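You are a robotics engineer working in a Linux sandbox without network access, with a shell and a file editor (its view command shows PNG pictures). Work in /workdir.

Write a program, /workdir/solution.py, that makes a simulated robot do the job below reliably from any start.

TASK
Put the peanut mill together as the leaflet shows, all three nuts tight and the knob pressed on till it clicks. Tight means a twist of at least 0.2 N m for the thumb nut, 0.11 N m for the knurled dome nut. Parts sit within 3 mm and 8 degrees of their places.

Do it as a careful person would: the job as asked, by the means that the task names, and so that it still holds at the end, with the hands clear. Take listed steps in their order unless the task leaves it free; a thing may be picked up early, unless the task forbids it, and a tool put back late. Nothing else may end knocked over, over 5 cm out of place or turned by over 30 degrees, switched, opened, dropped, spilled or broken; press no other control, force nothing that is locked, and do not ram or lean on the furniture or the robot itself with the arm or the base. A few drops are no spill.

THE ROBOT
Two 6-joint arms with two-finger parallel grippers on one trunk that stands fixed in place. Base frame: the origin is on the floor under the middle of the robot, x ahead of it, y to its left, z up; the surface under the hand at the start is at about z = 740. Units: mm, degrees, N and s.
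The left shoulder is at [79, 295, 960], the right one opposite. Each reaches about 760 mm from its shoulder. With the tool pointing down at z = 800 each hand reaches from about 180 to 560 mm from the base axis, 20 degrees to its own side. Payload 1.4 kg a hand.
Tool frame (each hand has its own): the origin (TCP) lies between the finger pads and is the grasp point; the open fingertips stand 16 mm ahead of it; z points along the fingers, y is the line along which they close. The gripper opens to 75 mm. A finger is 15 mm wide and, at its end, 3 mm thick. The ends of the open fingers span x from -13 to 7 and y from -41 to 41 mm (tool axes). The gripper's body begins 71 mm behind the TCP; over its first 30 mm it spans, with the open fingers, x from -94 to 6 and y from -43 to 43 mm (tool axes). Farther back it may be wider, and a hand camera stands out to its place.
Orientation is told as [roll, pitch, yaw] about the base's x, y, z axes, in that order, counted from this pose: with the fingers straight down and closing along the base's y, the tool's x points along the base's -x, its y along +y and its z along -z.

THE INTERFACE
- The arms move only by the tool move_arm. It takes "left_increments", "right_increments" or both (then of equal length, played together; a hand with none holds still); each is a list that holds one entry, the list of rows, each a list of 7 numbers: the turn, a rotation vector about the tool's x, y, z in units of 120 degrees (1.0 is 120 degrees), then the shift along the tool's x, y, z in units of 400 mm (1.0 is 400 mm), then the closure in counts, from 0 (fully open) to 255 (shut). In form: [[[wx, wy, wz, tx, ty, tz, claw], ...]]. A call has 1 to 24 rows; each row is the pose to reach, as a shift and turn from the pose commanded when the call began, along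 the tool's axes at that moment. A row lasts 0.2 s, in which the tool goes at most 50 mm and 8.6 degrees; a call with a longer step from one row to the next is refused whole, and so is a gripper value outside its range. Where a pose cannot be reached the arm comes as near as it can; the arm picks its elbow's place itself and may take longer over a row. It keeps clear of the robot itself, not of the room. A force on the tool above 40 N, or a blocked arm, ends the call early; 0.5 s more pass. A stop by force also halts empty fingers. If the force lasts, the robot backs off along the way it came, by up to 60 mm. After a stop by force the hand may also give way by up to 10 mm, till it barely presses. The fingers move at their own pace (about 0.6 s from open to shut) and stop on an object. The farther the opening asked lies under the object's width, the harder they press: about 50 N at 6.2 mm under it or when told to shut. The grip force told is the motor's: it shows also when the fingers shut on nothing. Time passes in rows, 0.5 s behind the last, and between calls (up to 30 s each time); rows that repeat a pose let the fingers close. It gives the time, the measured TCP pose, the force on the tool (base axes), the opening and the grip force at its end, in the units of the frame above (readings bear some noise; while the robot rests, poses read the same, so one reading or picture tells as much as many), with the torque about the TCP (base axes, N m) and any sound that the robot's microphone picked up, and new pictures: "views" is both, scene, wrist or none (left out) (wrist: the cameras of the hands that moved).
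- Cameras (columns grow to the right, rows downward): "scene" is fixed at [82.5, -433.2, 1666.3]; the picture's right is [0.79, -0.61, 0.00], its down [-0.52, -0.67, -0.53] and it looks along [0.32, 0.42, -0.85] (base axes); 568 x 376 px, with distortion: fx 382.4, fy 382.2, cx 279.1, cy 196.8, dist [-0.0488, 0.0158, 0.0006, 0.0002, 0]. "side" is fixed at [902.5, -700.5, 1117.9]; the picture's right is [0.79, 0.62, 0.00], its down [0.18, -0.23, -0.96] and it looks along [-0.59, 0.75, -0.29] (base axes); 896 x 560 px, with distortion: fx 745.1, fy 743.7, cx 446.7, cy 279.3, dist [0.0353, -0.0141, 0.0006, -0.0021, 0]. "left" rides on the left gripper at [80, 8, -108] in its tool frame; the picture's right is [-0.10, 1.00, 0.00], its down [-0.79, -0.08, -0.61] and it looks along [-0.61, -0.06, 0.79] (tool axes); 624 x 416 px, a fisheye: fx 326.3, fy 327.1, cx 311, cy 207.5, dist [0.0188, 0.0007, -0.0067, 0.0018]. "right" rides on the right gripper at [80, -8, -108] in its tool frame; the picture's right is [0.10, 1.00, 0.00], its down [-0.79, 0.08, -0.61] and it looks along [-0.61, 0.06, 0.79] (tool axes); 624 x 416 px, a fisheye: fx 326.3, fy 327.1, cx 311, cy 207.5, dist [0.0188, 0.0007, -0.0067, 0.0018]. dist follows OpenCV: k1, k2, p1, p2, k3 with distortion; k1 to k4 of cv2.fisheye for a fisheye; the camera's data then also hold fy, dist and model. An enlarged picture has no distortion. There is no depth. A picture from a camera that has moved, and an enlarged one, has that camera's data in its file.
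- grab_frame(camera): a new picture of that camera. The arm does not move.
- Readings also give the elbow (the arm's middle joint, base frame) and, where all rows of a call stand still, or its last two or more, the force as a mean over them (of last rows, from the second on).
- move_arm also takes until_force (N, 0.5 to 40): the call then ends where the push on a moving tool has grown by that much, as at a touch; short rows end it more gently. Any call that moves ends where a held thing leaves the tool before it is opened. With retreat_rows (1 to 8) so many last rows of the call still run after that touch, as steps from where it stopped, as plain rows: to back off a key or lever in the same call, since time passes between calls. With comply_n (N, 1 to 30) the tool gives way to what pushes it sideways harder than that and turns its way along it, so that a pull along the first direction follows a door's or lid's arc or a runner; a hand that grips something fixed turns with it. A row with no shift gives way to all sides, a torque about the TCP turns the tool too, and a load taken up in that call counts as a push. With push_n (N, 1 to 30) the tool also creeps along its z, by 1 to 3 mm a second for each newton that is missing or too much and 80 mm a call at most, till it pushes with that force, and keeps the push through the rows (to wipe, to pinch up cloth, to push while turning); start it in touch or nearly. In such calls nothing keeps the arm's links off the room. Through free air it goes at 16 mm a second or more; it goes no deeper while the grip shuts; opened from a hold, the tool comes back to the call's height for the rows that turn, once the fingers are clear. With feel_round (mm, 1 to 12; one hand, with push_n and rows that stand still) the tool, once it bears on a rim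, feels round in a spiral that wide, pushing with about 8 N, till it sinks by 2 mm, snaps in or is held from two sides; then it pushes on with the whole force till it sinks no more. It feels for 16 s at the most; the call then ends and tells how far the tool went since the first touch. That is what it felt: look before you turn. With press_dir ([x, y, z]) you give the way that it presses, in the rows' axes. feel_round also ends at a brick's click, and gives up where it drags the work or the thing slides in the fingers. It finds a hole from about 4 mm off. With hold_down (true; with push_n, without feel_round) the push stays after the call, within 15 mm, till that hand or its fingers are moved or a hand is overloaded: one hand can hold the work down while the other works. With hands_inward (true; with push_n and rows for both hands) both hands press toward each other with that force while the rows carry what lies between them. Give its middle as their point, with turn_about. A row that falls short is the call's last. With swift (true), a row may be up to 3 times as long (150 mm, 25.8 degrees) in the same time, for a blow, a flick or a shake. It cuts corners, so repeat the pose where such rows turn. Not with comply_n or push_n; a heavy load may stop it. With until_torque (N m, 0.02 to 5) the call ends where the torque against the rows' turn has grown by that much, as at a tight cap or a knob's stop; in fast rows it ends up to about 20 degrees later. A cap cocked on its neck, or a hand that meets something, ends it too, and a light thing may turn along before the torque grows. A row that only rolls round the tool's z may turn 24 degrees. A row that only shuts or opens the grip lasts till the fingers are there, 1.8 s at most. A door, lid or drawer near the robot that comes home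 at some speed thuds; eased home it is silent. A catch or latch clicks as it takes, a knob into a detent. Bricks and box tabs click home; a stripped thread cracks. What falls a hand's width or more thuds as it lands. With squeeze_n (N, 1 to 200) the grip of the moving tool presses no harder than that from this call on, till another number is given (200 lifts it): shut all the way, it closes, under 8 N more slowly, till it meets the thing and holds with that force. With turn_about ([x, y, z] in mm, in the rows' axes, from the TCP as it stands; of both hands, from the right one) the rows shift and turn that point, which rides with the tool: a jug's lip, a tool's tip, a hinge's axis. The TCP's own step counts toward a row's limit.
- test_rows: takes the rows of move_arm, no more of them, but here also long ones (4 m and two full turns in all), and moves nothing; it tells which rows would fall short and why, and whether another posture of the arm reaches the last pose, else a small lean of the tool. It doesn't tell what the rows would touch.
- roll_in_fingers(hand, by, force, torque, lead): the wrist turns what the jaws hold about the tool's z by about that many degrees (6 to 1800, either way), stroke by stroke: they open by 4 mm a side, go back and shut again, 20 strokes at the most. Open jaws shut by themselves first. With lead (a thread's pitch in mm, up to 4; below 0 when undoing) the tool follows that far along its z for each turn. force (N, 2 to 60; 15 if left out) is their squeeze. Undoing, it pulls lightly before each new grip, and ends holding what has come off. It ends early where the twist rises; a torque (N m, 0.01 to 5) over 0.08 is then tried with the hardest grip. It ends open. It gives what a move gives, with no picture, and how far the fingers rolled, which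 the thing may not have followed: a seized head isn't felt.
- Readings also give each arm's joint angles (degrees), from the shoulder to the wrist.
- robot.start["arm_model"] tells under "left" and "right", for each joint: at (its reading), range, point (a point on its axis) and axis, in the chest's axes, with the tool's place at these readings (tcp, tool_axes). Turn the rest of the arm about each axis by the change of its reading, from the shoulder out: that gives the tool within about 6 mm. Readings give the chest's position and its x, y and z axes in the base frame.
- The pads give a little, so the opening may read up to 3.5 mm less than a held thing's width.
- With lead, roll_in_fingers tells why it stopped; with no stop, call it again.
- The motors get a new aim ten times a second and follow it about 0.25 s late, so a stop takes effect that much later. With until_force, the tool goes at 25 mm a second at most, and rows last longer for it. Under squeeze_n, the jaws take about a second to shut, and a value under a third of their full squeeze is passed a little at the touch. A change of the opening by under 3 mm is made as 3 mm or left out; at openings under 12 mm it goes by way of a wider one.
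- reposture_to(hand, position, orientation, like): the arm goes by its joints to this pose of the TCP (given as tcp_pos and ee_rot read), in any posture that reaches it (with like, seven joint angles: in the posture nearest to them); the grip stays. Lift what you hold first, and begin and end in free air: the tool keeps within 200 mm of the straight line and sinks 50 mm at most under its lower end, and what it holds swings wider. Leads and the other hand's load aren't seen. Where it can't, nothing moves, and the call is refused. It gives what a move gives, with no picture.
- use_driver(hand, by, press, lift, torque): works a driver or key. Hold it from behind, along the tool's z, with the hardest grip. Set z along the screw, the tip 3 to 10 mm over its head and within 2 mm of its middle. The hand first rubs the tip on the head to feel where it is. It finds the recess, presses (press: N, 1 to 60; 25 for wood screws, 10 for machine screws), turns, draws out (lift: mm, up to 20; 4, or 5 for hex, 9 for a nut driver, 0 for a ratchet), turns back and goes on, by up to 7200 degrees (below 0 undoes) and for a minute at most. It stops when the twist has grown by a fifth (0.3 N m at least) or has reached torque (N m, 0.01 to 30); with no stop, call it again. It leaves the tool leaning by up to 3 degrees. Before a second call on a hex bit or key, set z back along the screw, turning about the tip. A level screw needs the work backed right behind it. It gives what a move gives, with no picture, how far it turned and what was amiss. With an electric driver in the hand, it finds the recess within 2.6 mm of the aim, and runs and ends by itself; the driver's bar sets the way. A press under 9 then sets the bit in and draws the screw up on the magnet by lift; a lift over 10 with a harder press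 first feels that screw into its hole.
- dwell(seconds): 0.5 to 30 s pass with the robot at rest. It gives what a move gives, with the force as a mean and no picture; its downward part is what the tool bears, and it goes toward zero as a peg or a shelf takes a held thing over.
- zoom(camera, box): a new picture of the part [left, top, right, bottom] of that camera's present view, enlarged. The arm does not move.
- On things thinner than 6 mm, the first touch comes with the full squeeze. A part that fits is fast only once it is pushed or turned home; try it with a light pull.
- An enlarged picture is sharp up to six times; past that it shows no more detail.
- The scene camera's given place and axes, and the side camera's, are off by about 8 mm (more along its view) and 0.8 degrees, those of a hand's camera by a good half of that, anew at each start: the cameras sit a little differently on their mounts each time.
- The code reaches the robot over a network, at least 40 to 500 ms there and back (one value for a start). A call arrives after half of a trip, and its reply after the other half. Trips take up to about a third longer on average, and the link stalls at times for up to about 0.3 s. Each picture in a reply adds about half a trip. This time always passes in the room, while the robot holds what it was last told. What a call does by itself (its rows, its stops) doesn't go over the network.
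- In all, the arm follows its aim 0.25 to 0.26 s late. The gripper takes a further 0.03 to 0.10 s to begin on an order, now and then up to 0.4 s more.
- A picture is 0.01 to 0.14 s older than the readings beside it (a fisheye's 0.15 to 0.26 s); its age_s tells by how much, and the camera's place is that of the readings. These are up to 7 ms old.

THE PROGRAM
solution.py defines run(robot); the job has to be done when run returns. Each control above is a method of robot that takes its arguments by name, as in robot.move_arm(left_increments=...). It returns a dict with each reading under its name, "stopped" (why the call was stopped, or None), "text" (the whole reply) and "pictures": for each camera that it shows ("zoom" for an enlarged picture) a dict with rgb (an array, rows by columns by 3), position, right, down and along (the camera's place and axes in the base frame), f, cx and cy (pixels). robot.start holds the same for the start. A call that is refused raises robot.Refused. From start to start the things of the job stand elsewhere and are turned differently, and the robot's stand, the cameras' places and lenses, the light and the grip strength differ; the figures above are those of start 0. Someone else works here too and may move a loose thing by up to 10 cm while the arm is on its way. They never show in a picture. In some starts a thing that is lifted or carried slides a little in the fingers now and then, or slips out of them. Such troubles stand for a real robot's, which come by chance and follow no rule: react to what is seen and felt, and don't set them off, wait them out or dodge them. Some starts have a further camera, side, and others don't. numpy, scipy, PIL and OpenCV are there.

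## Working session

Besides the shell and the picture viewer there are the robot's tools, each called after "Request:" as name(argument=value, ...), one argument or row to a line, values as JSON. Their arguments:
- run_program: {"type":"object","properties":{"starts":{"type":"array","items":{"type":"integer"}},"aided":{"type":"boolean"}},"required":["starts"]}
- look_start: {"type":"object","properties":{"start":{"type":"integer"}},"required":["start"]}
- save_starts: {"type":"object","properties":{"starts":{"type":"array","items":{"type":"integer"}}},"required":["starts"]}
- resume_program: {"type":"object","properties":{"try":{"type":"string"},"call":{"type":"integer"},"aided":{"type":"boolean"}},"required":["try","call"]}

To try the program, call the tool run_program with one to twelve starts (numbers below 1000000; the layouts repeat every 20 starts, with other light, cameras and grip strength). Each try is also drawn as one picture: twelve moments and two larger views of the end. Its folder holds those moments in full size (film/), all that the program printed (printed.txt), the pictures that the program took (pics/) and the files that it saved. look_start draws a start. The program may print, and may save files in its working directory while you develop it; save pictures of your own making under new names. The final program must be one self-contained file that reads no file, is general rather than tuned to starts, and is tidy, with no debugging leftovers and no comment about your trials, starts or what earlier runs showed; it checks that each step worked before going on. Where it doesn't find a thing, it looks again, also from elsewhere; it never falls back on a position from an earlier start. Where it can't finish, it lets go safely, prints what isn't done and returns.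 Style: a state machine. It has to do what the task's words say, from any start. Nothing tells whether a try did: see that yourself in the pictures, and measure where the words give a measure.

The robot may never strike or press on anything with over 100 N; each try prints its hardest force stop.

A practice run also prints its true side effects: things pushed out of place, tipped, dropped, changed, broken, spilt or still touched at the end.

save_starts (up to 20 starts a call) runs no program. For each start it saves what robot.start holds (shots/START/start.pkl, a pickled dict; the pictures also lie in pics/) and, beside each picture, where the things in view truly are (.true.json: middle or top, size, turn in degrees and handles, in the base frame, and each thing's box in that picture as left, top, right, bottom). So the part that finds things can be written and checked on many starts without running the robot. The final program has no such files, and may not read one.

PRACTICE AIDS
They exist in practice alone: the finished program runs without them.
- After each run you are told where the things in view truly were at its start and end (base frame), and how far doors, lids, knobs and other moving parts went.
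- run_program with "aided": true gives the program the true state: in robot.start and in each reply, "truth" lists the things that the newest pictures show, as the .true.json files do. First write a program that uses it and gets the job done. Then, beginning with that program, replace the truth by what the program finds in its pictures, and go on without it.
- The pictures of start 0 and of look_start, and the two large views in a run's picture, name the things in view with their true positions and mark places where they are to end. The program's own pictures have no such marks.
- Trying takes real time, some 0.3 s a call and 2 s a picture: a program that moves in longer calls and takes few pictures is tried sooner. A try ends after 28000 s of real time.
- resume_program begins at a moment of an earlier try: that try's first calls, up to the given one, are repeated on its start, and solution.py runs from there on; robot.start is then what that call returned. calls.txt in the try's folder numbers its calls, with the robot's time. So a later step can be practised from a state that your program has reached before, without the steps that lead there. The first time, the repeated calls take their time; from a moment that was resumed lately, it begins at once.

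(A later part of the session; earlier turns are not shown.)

```bash
cd /workdir/dev && cat src/i_find.py src/j_work.py
```

```text
# ----------------------------------------------------------------------------
# Finding things.
# ----------------------------------------------------------------------------

UNKNOWN = Shape([Slab(200, 900, 1400, 1, TABLE, TABLE + 125)], pitch=60), np.eye(4)


def glance(scene, arm, target, yaw, zenith, distance, radius=None):
    """Goes to look at a target. The view's pose is taken as it is reckoned."""
    look_from(scene, arm, np.array(target, float), yaw, zenith, distance)
    scene.robot.dwell(seconds=0.5)
    view = snap(scene, arm, target if radius else None, radius)
    view.frame.__init__(view.frame.T)
    return view


def survey(scene, arm):
    """Pictures of an arm's half of the table."""
    lanes = [(170, 20), (300, 0), (400, -8)]
    spots = [(430, 32, 330, *lane) for lane in lanes[::-1]] + [(640, 48, 370, *lane) for lane in lanes]
    return [glance(scene, arm, [x, y * arm.side - 25, TABLE], yaw * arm.side * DEG, zenith * DEG, distance)
            for x, zenith, distance, y, yaw in spots]


def sight_stand(scene, arm, sightings):
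    """Looks at the stand from all round, and calibrates the arms with each new sighting."""
    for distance, zenith, turn in (330, 45, 0), (300, 45, 35), (280, 60, 20), (280, 60, -20), (300, 45, -35), (300, 32, 0):
        target = apply(scene.stand.T, 35 * UP)
        view = glance(scene, arm, target, heading(target - arm.shoulder) + turn * DEG, zenith * DEG, distance, 135)
        sighting = Sighting(arm, view, scene.stand)
        if sighting.agreement > 0.6:
            sightings.append(sighting)
            scene.stand.T = calibrate_arms(scene.arms, sightings)


# The leans, in degrees about their x axes, at which things may come to rest.
LEANS = {
    "stand": (0,), "cup": (0, 13, 90, 180), "deck": (0, 90, 180), "ring": (0, 22, 90), "shaft": (0, 95),
    "auger": (0, 90), "seal": (0, 14), "hopper": (0, 17, 87, 180), "nut": (0, 20, 38, 55, 90, 130, 155, 180),
    "lid": (0, 19, 143, 180), "spacer": (0, 28, 90), "crank": (0, 35, -35, 90, -90, 180),
    "dome": (0, 28, 60, 90, 150, 180), "knob": (0, 82, 180),
}


# Lightness, redness and blueness against those of the boards, and their spreads.
BOARD_TINT = (5.12, 0.24, -0.38)
TINTS = {
    "stand": (-0.46, 0.69, 0.24, 0.3, 0.15, 0.12), "cup": (-0.25, 0.0, 0.06, 0.15, 0.05, 0.07),
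    "deck": (-0.14, -0.07, 0.17, 0.2, 0.05, 0.08), "ring": (-0.8, -0.03, 0.14, 0.3, 0.07, 0.12),
    "shaft": (-0.7, -0.02, 0.1, 0.28, 0.06, 0.1), "auger": (0.05, -0.14, 0.23, 0.27, 0.06, 0.08),
    "seal": (-0.35, -0.44, 0.65, 0.2, 0.12, 0.12), "hopper": (-0.75, 0.63, 0.11, 0.22, 0.15, 0.09),
    "nut": (-0.68, 0.14, -0.52, 0.3, 0.09, 0.2), "lid": (0.31, -0.19, 0.3, 0.22, 0.05, 0.06),
    "spacer": (-0.41, -0.59, -0.14, 0.22, 0.16, 0.08), "crank": (-0.85, -0.06, 0.22, 0.26, 0.07, 0.11),
    "dome": (-0.38, -0.01, 0.1, 0.28, 0.08, 0.11), "knob": (-0.54, 0.16, -0.16, 0.28, 0.06, 0.08),
}


def grain_of(shape):
    return max(shape.radius / 28, 1.1)


def attitudes(kind, lean):
    """Rotations that cover all headings at one lean."""
    shape, slant = SHAPES[kind], abs(np.sin(lean))
    span = np.pi if kind in ("stand", "deck", "hopper") and slant < 0.01 else 2 * np.pi
    count = 1 + int(span * shape.radius * (slant if shape.round else 1) / (3.2 * grain_of(shape)))
    spins = np.arange(4 if kind == "auger" else 1) * np.pi / 2
    return [rz(span * k / count) @ rx(lean) @ rz(spin) for k, spin in product(range(count), spins)]


def resting(shape, R, point):
    """The pose in which a shape rests at the height of a board, with its middle over a point."""
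    return pose(R, [*(point - R @ shape.middle)[:2], TABLE + 9 - (shape.creases[0] @ R[2]).min()])


def best_views(views, point, count):
    showing = [view for view in views if view.shows(view.project(point + shift_grid(8, 8))).mean() > 0.7]
    return sorted(showing, key=lambda view: norm(view.T[:3, 3] - point))[:count]


def mask_hands(view):
    """Marks the hand in a picture as blind, which is cheaper than tracing rays past it."""
    balls = carried(inv(view.mount), gripper_balls(round(FULL_OPENING))[:-13])
    for pixel, ball in zip(view.pixels(balls[:, :3]), balls):
        cv2.circle(view.blind, pixel.round().astype(int), int((ball[3] + 2.5) * view.f / norm(ball[:3])), 1, -1)
    view.hands = []
    return view


def tints(view, points):
    """Lightness, redness and blueness at points, and whether the picture shows them."""
    pixels = view.project(points)
    return view.sample(pixels) @ np.array([[1 / 3, 1, 0], [1 / 3, -1, -1], [1 / 3, 0, 1]]), view.shows(pixels)


class Chart:
    """The colours on a part of the table, as several pictures show them."""

    CELL = 2.0

    def __init__(self, views, boards, centre, reach):
        self.views, self.layers = views, []
        self.points = (shift_grid((*reach, 0), self.CELL) + [*centre[:2], TABLE + 16]).reshape(2 * int(reach[1] / self.CELL) + 1, -1, 3)
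        wood = np.array([apply(board.T, shift_grid((100, 130, 0), 8) + 9 * UP) for board in boards])
        for view in views:
            white, shown = tints(view, wood) if boards else (None, np.zeros(1))
            colours, seen = tints(view, self.points)
            colours -= np.median(white[shown], axis=0) if shown.sum() > 100 else BOARD_TINT
            bins = tuple(np.clip(colours / [0.08, 0.025, 0.03] + [24, 40, 40], 0, [39, 79, 79]).astype(int).transpose(2, 0, 1))
            counts = np.zeros((40, 80, 80), np.float32)
            np.add.at(counts, bins, seen)
            common = ndimage.gaussian_filter(counts, 1.0)[bins] / (seen.sum() + 1) / (0.08 * 0.025 * 0.03)
            self.layers.append((colours, common, seen * (300 / norm(self.points - view.T[:3, 3], axis=-1)) ** 2))

    def candidates(self, kind, count):
        """The places whose colour speaks most for a kind of thing: (likeness, point)."""
        mean, spread = np.reshape(TINTS[kind], (2, 3))
        blur = np.sort(SHAPES[kind].high - SHAPES[kind].low)[1] / 4 / self.CELL
        total, weight = 0.0, 0.25
        for colours, common, trust in self.layers:
            own = np.exp(-0.5 * np.sum(((colours - mean) / spread) ** 2, -1)) / (15.7 * spread.prod())
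            total, weight = total + trust * own / (own + 4 * common + 0.3), weight + trust
        likeness = ndimage.gaussian_filter(total / weight, blur)
        peaks = likeness == ndimage.maximum_filter(likeness, int(4 * blur) + 3)
        return sorted(zip(likeness[peaks], self.points[peaks]), key=lambda peak: -peak[0])[:count]


def recognise(views, kind, point, leans):
    """The best match for a kind of thing near a point: (score, pose)."""
    shape, grain, found = SHAPES[kind], grain_of(SHAPES[kind]), []
    for lean in leans:
        poses = [resting(shape, R, point) for R in attitudes(kind, lean * DEG)]
        reach = max(15, 0.45 * np.ptp(apply(poses[0], shape.creases[0])[:, :2], axis=0).max())
        found += search(views, shape, poses, (reach, reach, 12), grain, down=True)[:1]
    T = max(found, key=lambda match: match[0])[1]
    for size in (3 * grain, 1.5 * grain):
        score, T = search(views, shape, nudged(shape, T, size), size, grain)[0]
    return score, T


def find_board(views, board, side):
    poses = [pose(rz(yaw * DEG), [520, 300 * side - 25, TABLE]) for yaw in range(-120, -59, 3)]
    score, T = search(views, board.shape, poses, (160, 160, 0), 4.0, down=True)[0]
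    frame = Frame(T, np.array([0, 0, 4]) * DEG, [8, 8, 0])
    matches = fit(views, [(board.shape, frame)], (6, 3, 2))
    board.T = frame.T
    return score, agreement(matches)
# ----------------------------------------------------------------------------
# Handling the parts.
# ----------------------------------------------------------------------------


def look_from(scene, arm, target, yaw, zenith=68 * DEG, distance=270.0, margin=30.0):
    """Brings a camera as near as it can get to the given line of sight on a target."""
    obstacles, options = scene.obstacles(arm), []
    for turn, dip, farther in product(range(-60, 61, 15), (0, -10, 10, -20, -32), (0, -30, 30, 60, 100, 160)):
        T = view_pose(arm, target, distance + farther, zenith + dip * DEG, yaw + turn * DEG)
        options.append(((turn / 25) ** 2 + (dip / 15) ** 2 + (farther / 50) ** 2, T))
    for _, T in sorted(options, key=lambda option: option[0]):
        if arm.slack(T) > 5 * DEG and scene.clearance(arm, T, obstacles, FULL_OPENING) > margin:
            scene.travel(arm, T)
            if arm.opening < FULL_OPENING - 3:
                arm.jaws(FULL_OPENING)
            return
    raise Trouble(f"the {arm.name} camera finds no place to look from")


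def held_shape(arm):
    hold = HOLDS[arm.held.kind]
    return Squashed(arm.held.shape, arm.opening / hold.width) if arm.opening < hold.width - 5 else arm.held.shape


class Gauge:
    """One look at the mill, and at what the first of the arms holds, that updates all their poses."""

    def __init__(self, scene, arms, centre, radius, reach=3.0):
        self.scene, self.arms, self.arm = scene, arms, arms[0]
        self.views = [snap(scene, arm, centre, radius) for arm in arms]
        self.mill = [t for t in scene.things.values() if t.fitted]
        self.fit(reach)
        if self.arm.held and self.agreement[self.arm.held] < 0.87:
            _, T = hunt(self.views, held_shape(self.arm), self.arm.T @ self.arm.grip, 9, (7, 3.5, 2), scene.bodies())
            self.arm.grip = inv(self.arm.T) @ T
            self.fit(1.8)

    def fit(self, reach):
        for arm, view in zip(self.arms, self.views):
            view.frame.__init__(arm.T, *PLAY, home=inv(arm.bias) @ arm.T)
        stand = Frame(self.scene.stand.T, np.array([0, 0, 0.1]) * DEG * reach, np.array([0.3, 0.3, 0]) * reach)
        frames = {t: Frame(t.T, (3 if t.kind == "crank" else 0.4) * DEG, [0.4, 0.4, 0.8 if t.lift else 0.3],
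                           stand, home=design_pose(self.scene, t)) for t in self.mill} | {self.scene.stand: stand}
        placed = [(thing.shape, frame) for thing, frame in frames.items()]
        if held := self.arm.held:
            frames[held] = Frame(self.arm.T @ self.arm.grip, 2 * DEG, 1.5, self.views[0].frame, apply(self.arm.T, 10 * UP))
            placed.append((held_shape(self.arm), frames[held]))
        matches = fit(self.views, placed, [r for r in (9, 6, 3, 1.8, 1) if r <= reach], self.scene.bodies(*self.mill))
        self.agreement = {thing: agreement(matches, frame) for thing, frame in frames.items()}
        for arm, view in zip(self.arms, self.views):
            arm.seen_at(view.frame.T)
            view.frame.__init__(arm.T)
        for thing in self.mill:
            thing.T = frames[thing].T
        if held:
            self.arm.grip = inv(self.arm.T) @ frames[held].T


def close_look(scene, arm, thing):
    """Measures a loose part from near by. Returns how far it is from where it was thought to be."""
    view = snap(scene, arm, thing.middle, thing.shape.radius + 14)
    others = scene.bodies(thing)
    start = search([view], thing.shape, [thing.T], (9, 9, 0), 0.6 * thing.shape.pitch, others)[0][1]
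    flat = abs(thing.T[2, 2]) > 0.999
    frame = Frame(start, np.array([0.4, 0.4, 3] if flat else [4, 4, 4]) * DEG, [5, 5, 0.4 if flat else 2], pivot=thing.middle)
    matches = fit([view], [(thing.shape, frame)], (3, 1.8, 1), others)
    if agreement(matches) < 0.55:
        thing.T = None
        raise Trouble(f"the {thing.name} is not where it was")
    before, thing.T = thing.T, frame.T
    arm.seen_at(view.frame.T)
    return gap(before, thing.T)


def pick(scene, thing, grasp):
    arm, hold = grasp.arm, HOLDS[thing.kind]
    arm.jaws(grasp.opening if hold.inside else max(grasp.opening, 45))
    scene.travel(arm, backed(thing.T @ grasp.tool, 45, hold))
    close_look(scene, arm, thing)
    if arm.opening > grasp.opening + 3:
        arm.jaws(grasp.opening)
    goal = thing.T @ grasp.tool
    arm.settle(backed(goal, 22, hold), 1.2, 2.0, 1.5 * DEG, tries=3)
    arm.settle(goal, 0.8, 1.0, 1.5 * DEG, step=8, tries=4)
    arm.jaws(hold.shut, hold.squeeze)
    if thing.kind != "seal" and not -4.5 < arm.opening - hold.width < 3:
        raise Trouble(f"the fingers did not close on the {thing.name}")
    arm.held, arm.grip, thing.T, thing.fitted = thing, inv(arm.T) @ thing.T, None, False
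    arm.grip[1, 3] -= apply(arm.grip, UP * hold.height)[1]
    arm.line(shifted(goal, 32 * UP), 7)
    arm.make_up(arm.miss(shifted(goal, 32 * UP)))


def hover(scene, grasp):
    """Carries the held part to over its seat, and brings the other camera to watch from the side."""
    arm, thing, seat = grasp.arm, grasp.arm.held, SEATS[grasp.arm.held.name]
    scene.travel(arm, seat_pose(scene, thing, seat.hover + 6, grasp.spin) @ inv(arm.grip))
    mouth = seat_pose(scene, thing, seat.entry)[:3, 3]
    look_from(scene, scene.other(arm), mouth, arm.side * 55 * DEG)
    if thing.kind == "seal":
        arm.grip = arm.grip @ pose(rz(heading(arm.grip[1]) - np.pi / 2))
    Gauge(scene, [arm, scene.other(arm)], mouth, 115, reach=9)


class Insertion:
    """Brings the held part down onto its seat."""

    def __init__(self, scene, grasp):
        self.scene, self.arm, self.thing = scene, grasp.arm, grasp.arm.held
        self.seat, self.rest = SEATS[self.thing.name], grasp.rest
        own = heading(upright(self.arm.T @ self.arm.grip)[:, 0]) - heading(scene.stand.T[:, 0])
        self.spin = grasp.spin if self.seat.keyed else own

    def goal(self, lift, turn=0.0):
        return seat_pose(self.scene, self.thing, lift, self.spin + turn) @ inv(self.arm.grip)

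    @property
    def lift(self):
        return (self.arm.T @ self.arm.grip - seat_pose(self.scene, self.thing))[2, 3]

    def look(self):
        centre = (self.arm.T @ self.arm.grip)[:3, 3]
        gauge = Gauge(self.scene, [self.arm, self.scene.other(self.arm)], centre, min(self.thing.shape.radius + 25, 105))
        if gauge.agreement[self.thing] < 0.4:
            raise Trouble(f"the {self.thing.name} does not show in the fingers")

    def align(self, lift):
        angle = (0.3 if self.seat.keyed else 0.7) * DEG
        for _ in range(3):
            self.arm.settle(self.goal(lift), 0.5, 1.5, angle, step=10, tries=4)
            self.look()
            miss = self.arm.miss(self.goal(lift))
            if norm(miss[3:5]) < 1.2 and norm(miss[:3]) < 2 * angle:
                return

    def lower(self, free):
        """Goes down till the part is at rest or held back. Over the lift `free`, nothing guides it."""
        aim = self.lift
        while self.lift > self.rest + 0.7 and self.lift - aim < 5:
            aim -= 3 if self.lift > free - 3 else np.clip(self.lift - self.rest, 3, 9)
            self.arm.line(self.goal(aim), 3)
            if self.lift > free + 0.5:
                self.arm.make_up(self.arm.miss(self.goal(aim)), height=False)

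    def wiggle(self, radius):
        goal = self.goal(self.lift - 5)
        circle = [shifted(goal, rz(a)[:, 0] * radius * min(a / 4, 1)) for a in np.arange(1, 13) * np.pi / 3]
        self.arm.follow(circle + [goal] * 2)

    def twist(self):
        """Turns to and fro till the flats meet."""
        lift = self.lift
        for there in (36, -36):
            turns = np.linspace(0, there * DEG, 8)
            self.arm.follow([self.goal(lift - 5, turn) for turn in [*turns, *turns[::-1]]])
            if self.lift < lift - 2:
                return

    def run(self):
        free = self.seat.entry
        if self.seat.clear:
            self.arm.settle(self.goal(self.seat.hover), 1.5, 4, 2 * DEG)
        for attempt in range(6):
            self.align(free + 3.5)
            self.lower(free)
            while self.lift > self.rest + 2:
                free = self.lift
                if self.thing.kind == "crank" and free < self.seat.entry - 5:
                    self.twist()
                elif attempt or free < self.seat.entry - 5:
                    self.wiggle(2.5)
                if self.lift > free - 1.5:
                    break
                self.lower(free)
            else:
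                return
        raise Trouble(f"the {self.thing.name} does not go onto its seat")


def let_go(scene, arm, spare=12):
    thing, hold = arm.held, HOLDS[arm.held.kind]
    arm.relax()
    thing.T = arm.T @ arm.grip
    arm.held = arm.grip = None
    arm.jaws(hold.opening(spare))


def withdraw(arm, hold):
    arm.line(backed(arm.T, 45, hold), 12)


def release(arm, hold):
    """Lets go of something that stays where it is."""
    arm.relax()
    arm.jaws(hold.opening(16))
    withdraw(arm, hold)


def seated(scene, arm, thing, lift=0.0):
    """Measures where a part that was let go has come to rest. Returns whether that is `lift` over its seat."""
    wanted = pose(upright(thing.T)[:3, :3], seat_pose(scene, thing, lift)[:3, 3])
    fall, middle = max(thing.T[2, 3] - wanted[2, 3], 0), apply(wanted, thing.shape.middle)
    thing.T = wanted
    views = Gauge(scene, [arm, scene.other(arm)], middle + UP * fall / 2, thing.shape.radius + fall / 2 + 25).views
    score, thing.T = hunt(views, thing.shape, wanted, (4, 4, fall + 8), (5, 2.5), scene.bodies(thing))
    lean = angle_between(thing.T[:3, 2], UP)
    thing.fitted, thing.lift = score > 0.6 and gap(thing.T, wanted)[0] < 2.2 + (lift > 0) and lean < 7 * DEG, lift
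    return thing.fitted


def drag_post(scene, arm, post, pivot, goal):
    """Slides the stand by one post, in an arc about the other."""
    hold, obstacles = HOLDS["post"], scene.obstacles(arm)
    swing, reach = wrap(heading(goal - pivot) - heading(post - pivot)), norm(goal - pivot) / norm(post - pivot)
    shifts = [pivot + rz(swing * t) @ (post - pivot) * (1 + (reach - 1) * t) - post for t in eased(norm(goal - post) / 8)]
    options = []
    for yaw, tilt in product(range(-90, 91, 15), (35, 45, 55)):
        T = shifted(hold.tool(yaw * DEG, tilt * DEG), post)
        ease = comfort(arm, T, backed(T, 60), shifted(T, shifts[-1]))
        if ease > 0 and min(scene.clearance(arm, backed(T, d), obstacles, 42) for d in (0, 20, 40, 60)) > 6:
            options.append((4 * ease - abs(arm.joints_for(T)[5]) - tilt / 50, T))
    if not options:
        return False
    T = max(options, key=lambda option: option[0])[1]
    arm.jaws(42)
    scene.travel(arm, backed(T, 60))
    arm.settle(T, 2, 4, 2 * DEG)
    arm.jaws(0)
    arm.follow([shifted(T, shift) for shift in shifts])
    end, lead = shifted(T, shifts[-1]), np.zeros(3)
    while norm(miss := arm.miss(end)[3:] * [1, 1, 0]) > 8 and norm(lead) < 35:
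        lead += unit(miss) * min(0.8 * norm(miss), 20)
        arm.line(shifted(end, lead), 6)
    arm.relax()
    arm.jaws(42)
    arm.line(backed(arm.T, 70))
    return True
```

```bash
cd /workdir/dev && cat src/k_fasten.py x_common.py x_seq.py x_res.py
```

```text
# ----------------------------------------------------------------------------
# Screwing and pressing.
# ----------------------------------------------------------------------------


class Screwing:
    """Runs a thumb nut down its thread, stroke by stroke: the hand swings round the nut's axis."""

    PITCH = 1.25
    TORQUE = 0.36  # N m, safely over the 0.2 that count as tight

    def __init__(self, scene, arm, thing):
        self.scene, self.arm, self.thing, self.hold = scene, arm, thing, HOLDS[thing.kind]
        self.opening = self.hold.opening(14)
        self.score, self.tilt, self.first, self.last = max(self.arcs(), default=(0, 0, 0, 0))
        self.yaw = (self.first + self.last) / 2

    def tool(self, yaw, tilt=None, sink=0.0):
        return shifted(self.hold.tool(yaw, tilt or self.tilt), self.thing.T[:3, 3] - UP * sink)

    def arcs(self):
        """The strokes that the arm has room for: (score, tilt, first yaw, last yaw)."""
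        obstacles = self.scene.obstacles(self.arm, self.thing)
        yaws = heading(self.thing.T[:3, 3] - self.arm.shoulder) + np.arange(70, -71, -10) * DEG
        for tilt in np.array([14, 20, 26, 32, 40]) * DEG:
            poses = [self.tool(yaw, tilt, self.thing.lift) for yaw in yaws]
            ease = [comfort(self.arm, T) * (self.scene.clearance(self.arm, T, obstacles, self.opening) > 0.5) for T in poses]
            for a, b in combinations(range(len(yaws)), 2):
                if b - a > 5 and min(ease[a:b + 1]) > 0:
                    yield (b - a) * min(ease[a:b + 1]) ** 2 * (1 - tilt), tilt, yaws[a], yaws[b]

    def look(self):
        Gauge(self.scene, [self.arm], self.thing.middle, 60)

    def swing(self, yaw, step, force=0.0, **options):
        yaws = self.yaw + (yaw - self.yaw) * eased(abs(yaw - self.yaw) / step)
        stopped = self.arm.play([self.arm.bearing(self.tool(a), force) for a in yaws], **options)
        self.yaw = yaw + wrap(heading(self.arm.T[:, 1]) - np.pi / 2 - yaw) if stopped else yaw
        return stopped

    def regrip(self, squeeze, look):
        self.arm.jaws(self.opening)
        self.swing(self.first, 16 * DEG, swift=True)
        if look:
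            self.look()
        if norm(self.arm.miss(self.tool(self.first))[3:]) > 2:
            self.arm.settle(self.tool(self.first), 1.5, 1.5, 3 * DEG, tries=3)
        self.arm.jaws(0, squeeze)
        if self.arm.opening < self.hold.width - 6:
            raise Trouble(f"the fingers did not close on the {self.thing.name}")

    def spin(self, stroke):
        """One quick stroke with a light grip. Returns whether the nut seemed to hold back."""
        self.regrip(14, look=stroke % 6 == 5)
        stopped = self.swing(self.last, 7.5 * DEG, 1.0 if stroke < 3 else 0.3, until_torque=0.12)
        way = min(self.PITCH * (self.first - self.yaw) / (2 * np.pi), self.thing.lift)
        self.thing.lift, self.thing.T = self.thing.lift - way, shifted(self.thing.T, -way * UP)
        return stopped

    def wrench(self):
        """One slow stroke with the hardest grip. Returns whether it reached the torque."""
        self.regrip(200, look=False)
        return self.swing(self.first - 36 * DEG, 1.7 * DEG, until_torque=self.TORQUE)

    def tighten(self):
        return self.wrench() and self.wrench()

    def run(self):
        if not self.score:
            raise Trouble(f"there is no room to turn the {self.thing.name}")
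        self.arm.jaws(self.opening)
        self.scene.travel(self.arm, backed(self.tool(self.yaw), 45))
        self.look()
        self.arm.settle(self.tool(self.yaw), 1.0, 1.5, 2 * DEG, step=10, tries=3)
        turns = self.thing.lift / self.PITCH + 4
        for stroke in range(int(turns * 2 * np.pi / (self.first - self.last))):
            if (self.spin(stroke) or self.thing.lift == 0) and self.tighten():
                return release(self.arm, self.hold)
        raise Trouble(f"the {self.thing.name} does not get tight")


class DomeScrewing(Screwing):
    """The crank's small hexagon slips at about 0.1 N m, so the hand also leans on the nut to brake the shaft."""

    PITCH = 1.0
    TORQUE = 0.14  # N m, over the 0.11 that count as tight
    LIMIT = 0.24

    def wrench(self, torque=TORQUE):
        self.regrip(200, look=False)
        force = min(24, *(self.arm.strength(self.tool(yaw)) for yaw in (self.first, self.first - 60 * DEG)))
        self.arm.glide(self.arm.bearing(self.tool(self.yaw), force), 6)
        reached = self.swing(self.first - 60 * DEG, 2.8 * DEG, force, until_torque=torque)
        if not reached:
            self.arm.line(self.tool(self.yaw), 8)
        return reached

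    def tighten(self):
        if not self.wrench():
            return False
        for _ in range(3):
            self.wrench(self.LIMIT)
        return True


def pin_grips(scene, arm, tilts, turn=0.0):
    """The ways to hold the crank's pin, or the knob on it, through a turn: (comfort, yaw, tilt)."""
    crank, knob = scene.things["crank"], scene.things["knob"]
    hold = HOLDS["knob" if knob.fitted else "pin"]
    swing = about(crank.T[:3, 3], rz(turn))
    before, after = scene.obstacles(arm), scene.obstacles(arm, crank, knob)
    for yaw, tilt in product(np.arange(-100, 101, 10) * DEG, np.array(tilts) * DEG):
        poses = [backed(pin_tool(scene, yaw, tilt), d) for d in (0, 20, 45)]
        ease = comfort(arm, *poses, *(swing @ poses))
        if ease > 0.1 and all(min(scene.clearance(arm, T, before, hold.opening(22)),
                                  scene.clearance(arm, swing @ T, after, hold.opening(22))) > 2 for T in poses):
            yield ease, yaw, tilt


def pin_tool(scene, yaw, tilt):
    hold = HOLDS["knob" if scene.things["knob"].fitted else "pin"]
    return shifted(hold.tool(yaw, tilt), seat_pose(scene, scene.things["knob"])[:3, 3])


def take_pin(scene, arm, yaw, tilt):
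    """Takes hold of the crank's pin, or of the knob on it. Returns the hold."""
    hold = HOLDS["knob" if scene.things["knob"].fitted else "pin"]
    arm.jaws(hold.opening(22))
    scene.travel(arm, backed(pin_tool(scene, yaw, tilt), 45))
    Gauge(scene, [arm], scene.things["crank"].middle, 70)
    arm.settle(pin_tool(scene, yaw, tilt), 1.2, 1.5, 2 * DEG, step=10, tries=4)
    arm.jaws(0)
    if arm.opening < hold.width - 4.5:
        raise Trouble("the fingers did not close on the crank's handle")
    return hold


def find_crank(scene):
    """Measures with both cameras which way the crank points."""
    crank, knob = scene.things["crank"], scene.things["knob"]
    hub = crank.T[:3, 3]
    for arm in scene.arms:
        look_from(scene, arm, hub, -arm.side * 40 * DEG, 60 * DEG, 300)
    views, others = Gauge(scene, scene.arms, hub, 100).views, scene.bodies(crank, knob)
    poses = [pose(rz(yaw * DEG) @ ry(2 * DEG), hub) for yaw in range(0, 360, 4)]
    score, T = hunt(views, crank.shape, search(views, crank.shape, poses, 2, 1.6, others)[0][1], 4, (3.5, 2), others)
    if score < 0.6:
        raise Trouble("the crank does not show on the shaft")
    crank.T = T
    if knob.fitted:
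        knob.T = T @ pose(p=[PIN_X, 0, SEATS["knob"].z + knob.lift])


def crank_turn(scene, side):
    """The turn that is missing till the crank points along the stand, to the left (1) or the right (-1)."""
    return wrap(heading(side * scene.stand.T[:, 0]) - heading(scene.things["crank"].T[:, 0]))


def turn_crank(scene, side, tolerance):
    for _ in range(6):
        find_crank(scene)
        missing = crank_turn(scene, side)
        if abs(missing) < tolerance:
            return
        scene.park()
        options = [(4 * share + 2 * ease, missing * share, arm, yaw, tilt) for share, arm in product((1, 0.6, 0.3), scene.arms)
                   for ease, yaw, tilt in pin_grips(scene, arm, (30, 45), missing * share)]
        if not options:
            break
        _, turn, arm, yaw, tilt = max(options, key=lambda option: option[0])
        hold = take_pin(scene, arm, yaw, tilt)
        hub, start = scene.things["crank"].T[:3, 3], pin_tool(scene, yaw, tilt)
        arm.follow([about(hub, rz(turn * t)) @ start for t in eased(abs(turn) / (4 * DEG))])
        arm.settle(about(hub, rz(turn)) @ start, 2, 4, 4 * DEG, tries=2)
        release(arm, hold)
    raise Trouble("the crank does not line up with the stand")


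def tighten_nut(scene, nut):
    scene.park()
    max((Screwing(scene, arm, nut) for arm in scene.arms), key=lambda screwing: screwing.score).run()


def tighten_dome(scene, dome):
    """The shaft turns freely, so one hand holds the crank while the nearer one turns the nut."""
    helper = max(scene.arms, key=lambda arm: norm(arm.shoulder - dome.middle))
    turn_crank(scene, helper.side, 25 * DEG)
    scene.park()
    inward = heading(-scene.things["crank"].T[:, 0])
    options = [(2 * ease - abs(wrap(yaw - inward)) + 2 * tilt, yaw, tilt) for ease, yaw, tilt in pin_grips(scene, helper, (50, 60, 70, 80))]
    if not options:
        raise Trouble("no hand can hold the crank")
    hold = take_pin(scene, helper, *max(options)[1:])
    DomeScrewing(scene, scene.other(helper), dome).run()
    scene.travel(scene.other(helper), rest_pose(scene.other(helper)))
    release(helper, hold)


def press_knob(scene, knob):
    """Presses ever harder, with the hand steep, where the wrist gives least, till the knob clicks."""
    scene.park()
    options = [(2 * ease - 5 * tilt - abs(wrap(yaw - heading(knob.middle - arm.shoulder))), arm, yaw, tilt)
               for arm in scene.arms for ease, yaw, tilt in pin_grips(scene, arm, range(10, 41, 5))]
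    if not options:
        raise Trouble("no hand can press the knob")
    _, arm, yaw, tilt = max(options, key=lambda option: option[0])
    hold = take_pin(scene, arm, yaw, tilt)
    goal, arm.clicked = arm.T, False
    for force in range(6, 31, 3):
        here = shifted(goal, UP * (arm.T - goal)[2, 3])
        if force < arm.strength(here):
            arm.glide(arm.bearing(here, force), 4)
        else:
            way = (arm.bearing(here, 20) - arm.bearing(here, 12))[:3, 3]
            arm.play([arm.command] * 8, push_n=force, press_dir=unit(way @ arm.command[:3, :3]).tolist())
        if arm.clicked or (goal - arm.T)[2, 3] > 24:
            break
    arm.line(shifted(goal, 2 * UP), 8)
    release(arm, hold)
    if not arm.clicked:
        raise Trouble("the knob did not click")
import os,pickle,time,sys,traceback
cv2.setNumThreads(1); MOCK=globals().get('MOCK')
np.set_printoptions(precision=2,suppress=True,linewidth=190,legacy='1.25')
START=int(os.getcwd().split('start')[-1].split('_')[0]) if 'start' in os.getcwd() else -1
NAMES={'mill stand':'stand','catch cup':'cup','mill deck':'deck','burr ring':'ring','burr shaft':'shaft','feed auger':'auger','seal ring':'seal','mill hopper':'hopper','hopper lid':'lid','crank spacer':'spacer','mill crank':'crank','thumb nut':'nut','knurled dome nut':'dome','crank knob':'knob','burr board':'left board','crank board':'right board'}
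class Tap:
    """wraps robot: counts calls, keeps truth"""
    def __init__(s,robot):
        global TAP; TAP=s
        s.r=robot; s.start=robot.start; s.Refused=robot.Refused; s.n=0; s.truth={}; s.time=0; s.log=open('calls.log','w'); s.out=open('notes.log','w'); s.data=[]; s.take(robot.start)
    def take(s,r):
        s.time=r.get('time_s',s.time)
        for t in r.get('truth') or []:
            n=NAMES.get(t['name'],t['name'])
            if n=='board': n='left board' if 'burr' in t['name'] else 'right board'
            if n=='nut': n='left nut' if t['centre'][1]>s.mid(r) else 'right nut'
            s.truth[n]=t
    def mid(s,r):
        for t in list(r['truth'])+list(s.truth.values()):
            if t['name']=='mill stand': return t['centre'][1]
        return 0
    def __getattr__(s,k):
        def f(**kw):
            r=getattr(s.r,k)(**kw); s.n+=1; s.take(r)
            extra=[l for l in r['text'].split('\n') if not l.startswith(('left_','right_','chest','time_s','left joints','right joints'))]
            h='left' if 'left_increments' in kw or kw.get('hand')=='left' else 'right'
            if k not in('zoom','grab_frame','test_rows'):
                who=[f.name for f in traceback.extract_stack()[:-1] if f.name not in('play','glide','logged','f')][-3:]
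                print(s.n,r.get('time_s'),h[0],'>'.join(who),*[len(b[0]) if 'incr' in a else f'{a}={b}' for a,b in kw.items()],r[h+'_tcp_pos'],r[h+'_ee_rot'],'F',r[h+'_contact_force'],'M',r[h+'_moment'],r[h+'_opening'],r[h+'_grasp_force'],r['stopped'] or '',' / '.join(extra),file=s.log,flush=True)
                if any(extra): note('TEXT',r['stopped'],extra)
            s.extra=extra
            return r
        return f
def note(*a):
    for f in(TAP.out,TAP.log): print('#',TAP.n,*a,file=f,flush=True)
def true_pose(t):
    sh=SHAPES[NAMES[t['name']]]; R=rz(t['yaw']*DEG); c=np.array(t['centre'])-R@sh.middle; c[2]=t['foot_top_z'][0]; return pose(R,c)
def brief(t): return f"{t['centre']} yaw {t['yaw']} tilt {t['tilt']} z {t['foot_top_z']}".replace('.0','') if t else ''
def overlay(name,matches):
    ims=[]
    for v in {id(m.view):m.view for m in matches}.values():
        im=(255*(v.rgb/255)**0.75).astype(np.uint8)
        for m in matches:
            if m.view is v:
                W,_,_,tr=m.residuals(0.3)
                for u,t in zip(v.project(W),tr): cv2.circle(im,(int(u[0]*16),int(u[1]*16)),12,(0,255,255) if t>0.4 else (255,0,255),-1,cv2.LINE_AA,4)
        ims.append(cv2.copyMakeBorder(im[::-1,::-1],0,max(0,624-im.shape[0]),0,0,0)[:624])
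    if ims: cv2.imwrite(name+'.jpg',np.hstack(ims)[...,::-1])
def after(owner,name):
    def deco(g):
        f=owner[name] if isinstance(owner,dict) else getattr(owner,name)
        def logged(*a,**k):
            r=f(*a,**k); g(r,*a,**k); return r
        owner.__setitem__(name,logged) if isinstance(owner,dict) else setattr(owner,name,logged)
    return deco
@after(Arm,'play')
def _(r,a,*x,**k): TAP.data.append((TAP.n,a.name,a.command,a.read,a.force,a.moment))
@after(globals(),'fit')
def _(r,*x,**k): TAP.matches=r
@after(globals(),'close_look')
def _(r,sc,a,t): overlay(f'{TAP.n:04d}_pre_{t.kind}',TAP.matches); note('close',t.name,round(agreement(TAP.matches),2),t.middle,brief(TAP.truth.get(t.name)))
@after(Gauge,'__init__')
def _(r,g,sc,arms,*x,**k):
    a=g.arm; overlay(f'{TAP.n:04d}_{a.held.kind if a.held else "look"}',TAP.matches); out=[]
    if a.held:
        T=a.T@a.grip; out=['rel',(T-seat_pose(sc,a.held))[:3,3],'lean',T[:2,2]/DEG,'yaw',round(wrap(heading(T[:,0])-heading(sc.stand.T[:,0]),np.pi)/DEG,1),brief(TAP.truth.get(a.held.name))]
    note('gauge',' '.join(f'{t.kind[:3]}{v:.2f}'.replace('0.','.') for t,v in g.agreement.items() if v),'bias',(a.T-inv(a.bias)@a.T)[:3,3].round(1),round(norm(rotvec(a.bias[:3,:3]))/DEG,1),*out)
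@after(globals(),'seated')
def _(r,sc,a,t,*x): overlay(f'{TAP.n:04d}_seated_{t.kind}',TAP.matches); note('seated',t.name,r,round(agreement(TAP.matches),2),(t.T-seat_pose(sc,t))[:3,3],t.T[:2,2]/DEG,brief(TAP.truth.get(t.name)))
def add_boards(sc,truth):
    for n,p,o in(('left board','seal',[-62,-85,0]),('right board','spacer',[-20,-105,0])):
        if n not in sc.things: t=truth[p]; R=rz(t['yaw']*DEG); sc.things[n]=Thing(n,n); sc.things[n].T=pose(R,np.r_[t['centre'][:2],740]-R@o)
if MOCK:
    def adjust(*a): pass
    def agreement(m,f=None): return 0.9
    def search(views,shape,poses,*a): return [(1,poses[len(poses)//2])]
def setup(robot):
    R=Tap(robot); sc=Scene(R)
    def sync(names=None):
        for n,t in R.truth.items():
            if names is None or n in names: sc.things.setdefault(n,Thing(n,NAMES[t['name']])).T=true_pose(t)
        if sc.stand.T[1,0]<0: sc.stand.T=sc.stand.T@pose(rz(np.pi))
    sync(); sc.stand.fitted=True
    for a,(e,m) in zip(sc.arms,pickle.load(open(f'/workdir/dev/cal/{START}.pkl','rb'))):
        if MOCK: a.errors[:]=0
        else: a.errors,a.mount=e,m
    for a in sc.arms: sc.travel(a,rest_pose(a)); snap(sc,a)
    sync()
    return R,sc,sync
def move_stand(R,sc,sync):
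    bl=np.array(R.truth['shaft']['centre'])+[-20,5,0]; C=np.array([max(bl[0]-90,430),bl[1]-300,740.]); goals=[C+[0,75,0],C-[0,75,0]]
    for it in range(4):
        P=[apply(sc.stand.T,[x,0,0]) for x in (75,-75)]; e=[norm(p-g) for p,g in zip(P,goals)]
        if max(e)<25: break
        k=int(np.argmin([p[0] for p in P])) if min(e)>25 and it==0 else int(np.argmax(e)); a=sc.arms[k]
        ok=drag_post(sc,a,P[k],P[1-k],goals[k])
        if MOCK: [t for t in R.r.things if t['kind']=='stand'][0]['T']=pose(rz(1.5),C)
        snap(sc,a); sync(['stand']); note('drag',k,ok,brief(R.truth['stand']),C); sc.travel(a,rest_pose(a))
def step(R,sc,name):
    t=sc.things[name]; t0=time.process_time(); g=plan_grasp(sc,t); a=g.arm
    note('==',name,a.name,'score',round(g.score,1),'open',g.opening,'tilt',round(angle_between(g.tool[:3,2],-UP)/DEG),'q',(a.joints_for(t.T@g.tool)/DEG).round(),'rest',g.rest,'cpu',round(time.process_time()-t0,1))
    o=sc.other(a); sc.travel(o,rest_pose(o))
    pick(sc,t,g); hover(sc,g); I=Insertion(sc,g)
    try: (I.align(I.seat.entry+3.5),I.lower(I.seat.entry)) if name in('dome','knob') else I.run()
    except Trouble as e: note(e)
    if name=='crank':
        for goal in (180+np.array(sorted(range(-180,180,10),key=abs)))*DEG:
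            turn=wrap(goal-I.spin)
            if comfort(a,I.goal(0,turn))>0.4: break
        a.follow([I.goal(-1,turn*k) for k in eased(abs(turn)/(6*DEG))]); I.spin+=turn; note('crank turned',turn/DEG,goal/DEG)
    if name=='knob':
        save(R,sc)
        for f in(4,8,12,16,20,24,28):
            try: press(a,I.goal(max(I.lift,0)),f)
            except Trouble as e: print(e); break
            print('press',f,round(I.lift,1),a.force,(a.miss(I.goal(I.lift))/[DEG,DEG,DEG,1,1,1]),R.extra)
            if 'click' in a.reply['text']: break
        a.relax()
    I.look(); lift=I.lift; let_go(sc,a); withdraw(a,HOLDS[t.kind]); ok=seated(sc,a,t,lift if t.kind in('nut','dome','knob') else 0)
    print(name,R.n,R.time,'lift',round(lift,1),ok,brief(R.truth[name])); t.fitted=True; t.T=t.T if ok else design_pose(sc,t)
def save(R,sc):
    pickle.dump(dict(n=R.n,truth=R.truth,things={n:(t.kind,t.T,t.fitted) for n,t in sc.things.items()},arms=[{k:(v.name if isinstance(v,Thing) else v) for k,v in vars(a).items() if k!='robot'} for a in sc.arms]),open(f'state_{R.n}.pkl','wb'))
def run(robot):
  try:
    R,sc,sync=setup(robot); move_stand(R,sc,sync)
    for name in {9:'deck ring shaft auger seal hopper',6:'deck hopper left_nut right_nut',1:'deck ring shaft hopper lid spacer crank dome knob',15:'cup deck ring seal shaft auger'}[START].split():
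        step(R,sc,name.replace('_',' ')); save(R,sc)
  except Exception: print(''.join(traceback.format_exc().splitlines(True)[-7:]))
  pickle.dump(TAP.data,open('data.pkl','wb'))
def load(robot,run,n):
    R=Tap(robot); S=pickle.load(open(f'/workdir/runs/{run}/state_{n}.pkl','rb')); R.n=n; R.truth={**S['truth'],**R.truth}
    sc=Scene.__new__(Scene); sc.robot=R; sc.furniture=[(CHEST,np.eye(4))]; sc.arms=[]; sc.things={}
    for d in S['arms']: a=Arm.__new__(Arm); vars(a).update(d); a.robot=R; sc.arms.append(a)
    for name,(kind,T,f) in S['things'].items():
        t=sc.things[name]=Thing(name,name if 'board' in name else kind); t.T,t.fitted=T,f
    add_boards(sc,R.truth)
    for a in sc.arms: a.held=a.held and sc.things[a.held]
    if MOCK:
        for a in sc.arms:
            T=a.T; a.errors=0*a.errors; a.bias=np.eye(4); a.trim[:]=0; a.mount=a.told_mount; a.read=a.command=robot.T[a.name]=robot.cmd[a.name]=T; robot.op[a.name]=a.opening
        robot.things=[dict(t=R.truth[n],kind=t.kind,T=t.T,shape=t.shape) for n,t in sc.things.items() if n in R.truth]
    return R,sc
def screw(R,sc,a,t):
    S=Screwing(sc,a,t); print(t.name,'tilt',round(S.tilt/DEG),'arc',round(S.first/DEG),round(S.last/DEG)); S.approach(); stops=0
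    if 0:
        for end in('first','last'):
            ys=np.linspace(S.yaw,getattr(S,end),12); r=probe(R,a,[S.tool(y) for y in ys]); print(end,r)
    for i in range(0):
        S.regrip(10,True); note('stroke',i,'lift',round(t.lift,1),brief(R.truth[t.name]),'|',brief(R.truth['crank' if t.kind=='dome' else 'stand']))
        stop=S.swing(S.last,8*DEG,4 if i<3 else 1,until_torque=0.1); t.lift-=PITCH[t.kind]*(S.first-S.yaw)/2/np.pi
        if stop:
            print(i,R.n,'stop after',round((S.first-S.yaw)/DEG),'lift',round(t.lift,1),a.moment,R.truth[t.name]['foot_top_z'])
            if t.lift<1.5: break
    for tq in ((.2,.3,.3,.45,.6,.9) if t.name=='left nut' else (.3,.3) if t.kind=='nut' else (.12,.2,.2,.3)):
        S.regrip(200,True); y0=R.truth[t.name]['yaw']; stop=S.swing(S.first-30*DEG,1.4*DEG,until_torque=tq); m=a.moment; o=sc.other(a); F=a.reply[o.name+'_contact_force']; ex=R.extra; S.look()
        print('tq',tq,stop,'hand',round((S.first-S.yaw)/DEG,1),'nut',y0,R.truth[t.name]['yaw'],m[2],F,R.truth['stand']['yaw'],R.truth['stand']['tilt'],R.truth['crank']['yaw'],ex)
    a.jaws(S.opening); withdraw(a,S.hold)
def probe(R,a,poses):
    steps=[inv(a.command)@a.aim(a.joints_for(T)) for T in poses]
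    r=R.test_rows(**{a.name+'_increments':[[np.r_[rotvec(D[:3,:3])/(120*DEG),D[:3,3]/400,a.claw].tolist() for D in steps]]})
    return r['text'][:260]
def run(robot):
  try:
    if START==6:
        R,sc=load(robot,'013_start6',230)
        for a,n in zip(sc.arms[::-1],('right nut','left nut')):
            sc.travel(sc.other(a),rest_pose(sc.other(a))); screw(R,sc,a,sc.things[n]); save(R,sc)
    else:
        R,sc=load(robot,'016_start1',369); Rt,L=sc.arms; R.n=526
        if not MOCK: Rt.note(robot.start); L.note(robot.start); Rt.command=Rt.read.copy()
        d=sc.things['dome']; d.lift=0; d.T=design_pose(sc,d)
        for a in sc.arms: a.bias=np.eye(4)
        Rt.jaws(40); withdraw(Rt,None)
        try: screw(R,sc,Rt,sc.things['dome'])
        except Trouble as e: print(e,R.extra); Rt.jaws(45); withdraw(Rt,None)
        sc.travel(Rt,rest_pose(Rt)); L.relax(); L.jaws(30); withdraw(L,None); c=sc.things['crank']; sc.travel(L,rest_pose(L))
        for a in sc.arms: look_from(sc,a,c.middle,-a.side*50*DEG,60*DEG,300)
        g=Gauge(sc,sc.arms,c.middle,80,6); s,c.T=hunt(g.views,c.shape,c.T,8,(7,3.5,2),sc.bodies(c)); overlay('crank',TAP.matches); print('crank',s,heading(c.T[:,0])/DEG,c.T[:2,2]/DEG,brief(R.truth['crank'])); save(R,sc)
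        step(R,sc,'knob')
  except Exception: print(''.join(traceback.format_exc().splitlines(True)[-1:]))
  pickle.dump(TAP.data,open('data.pkl','wb'))
```

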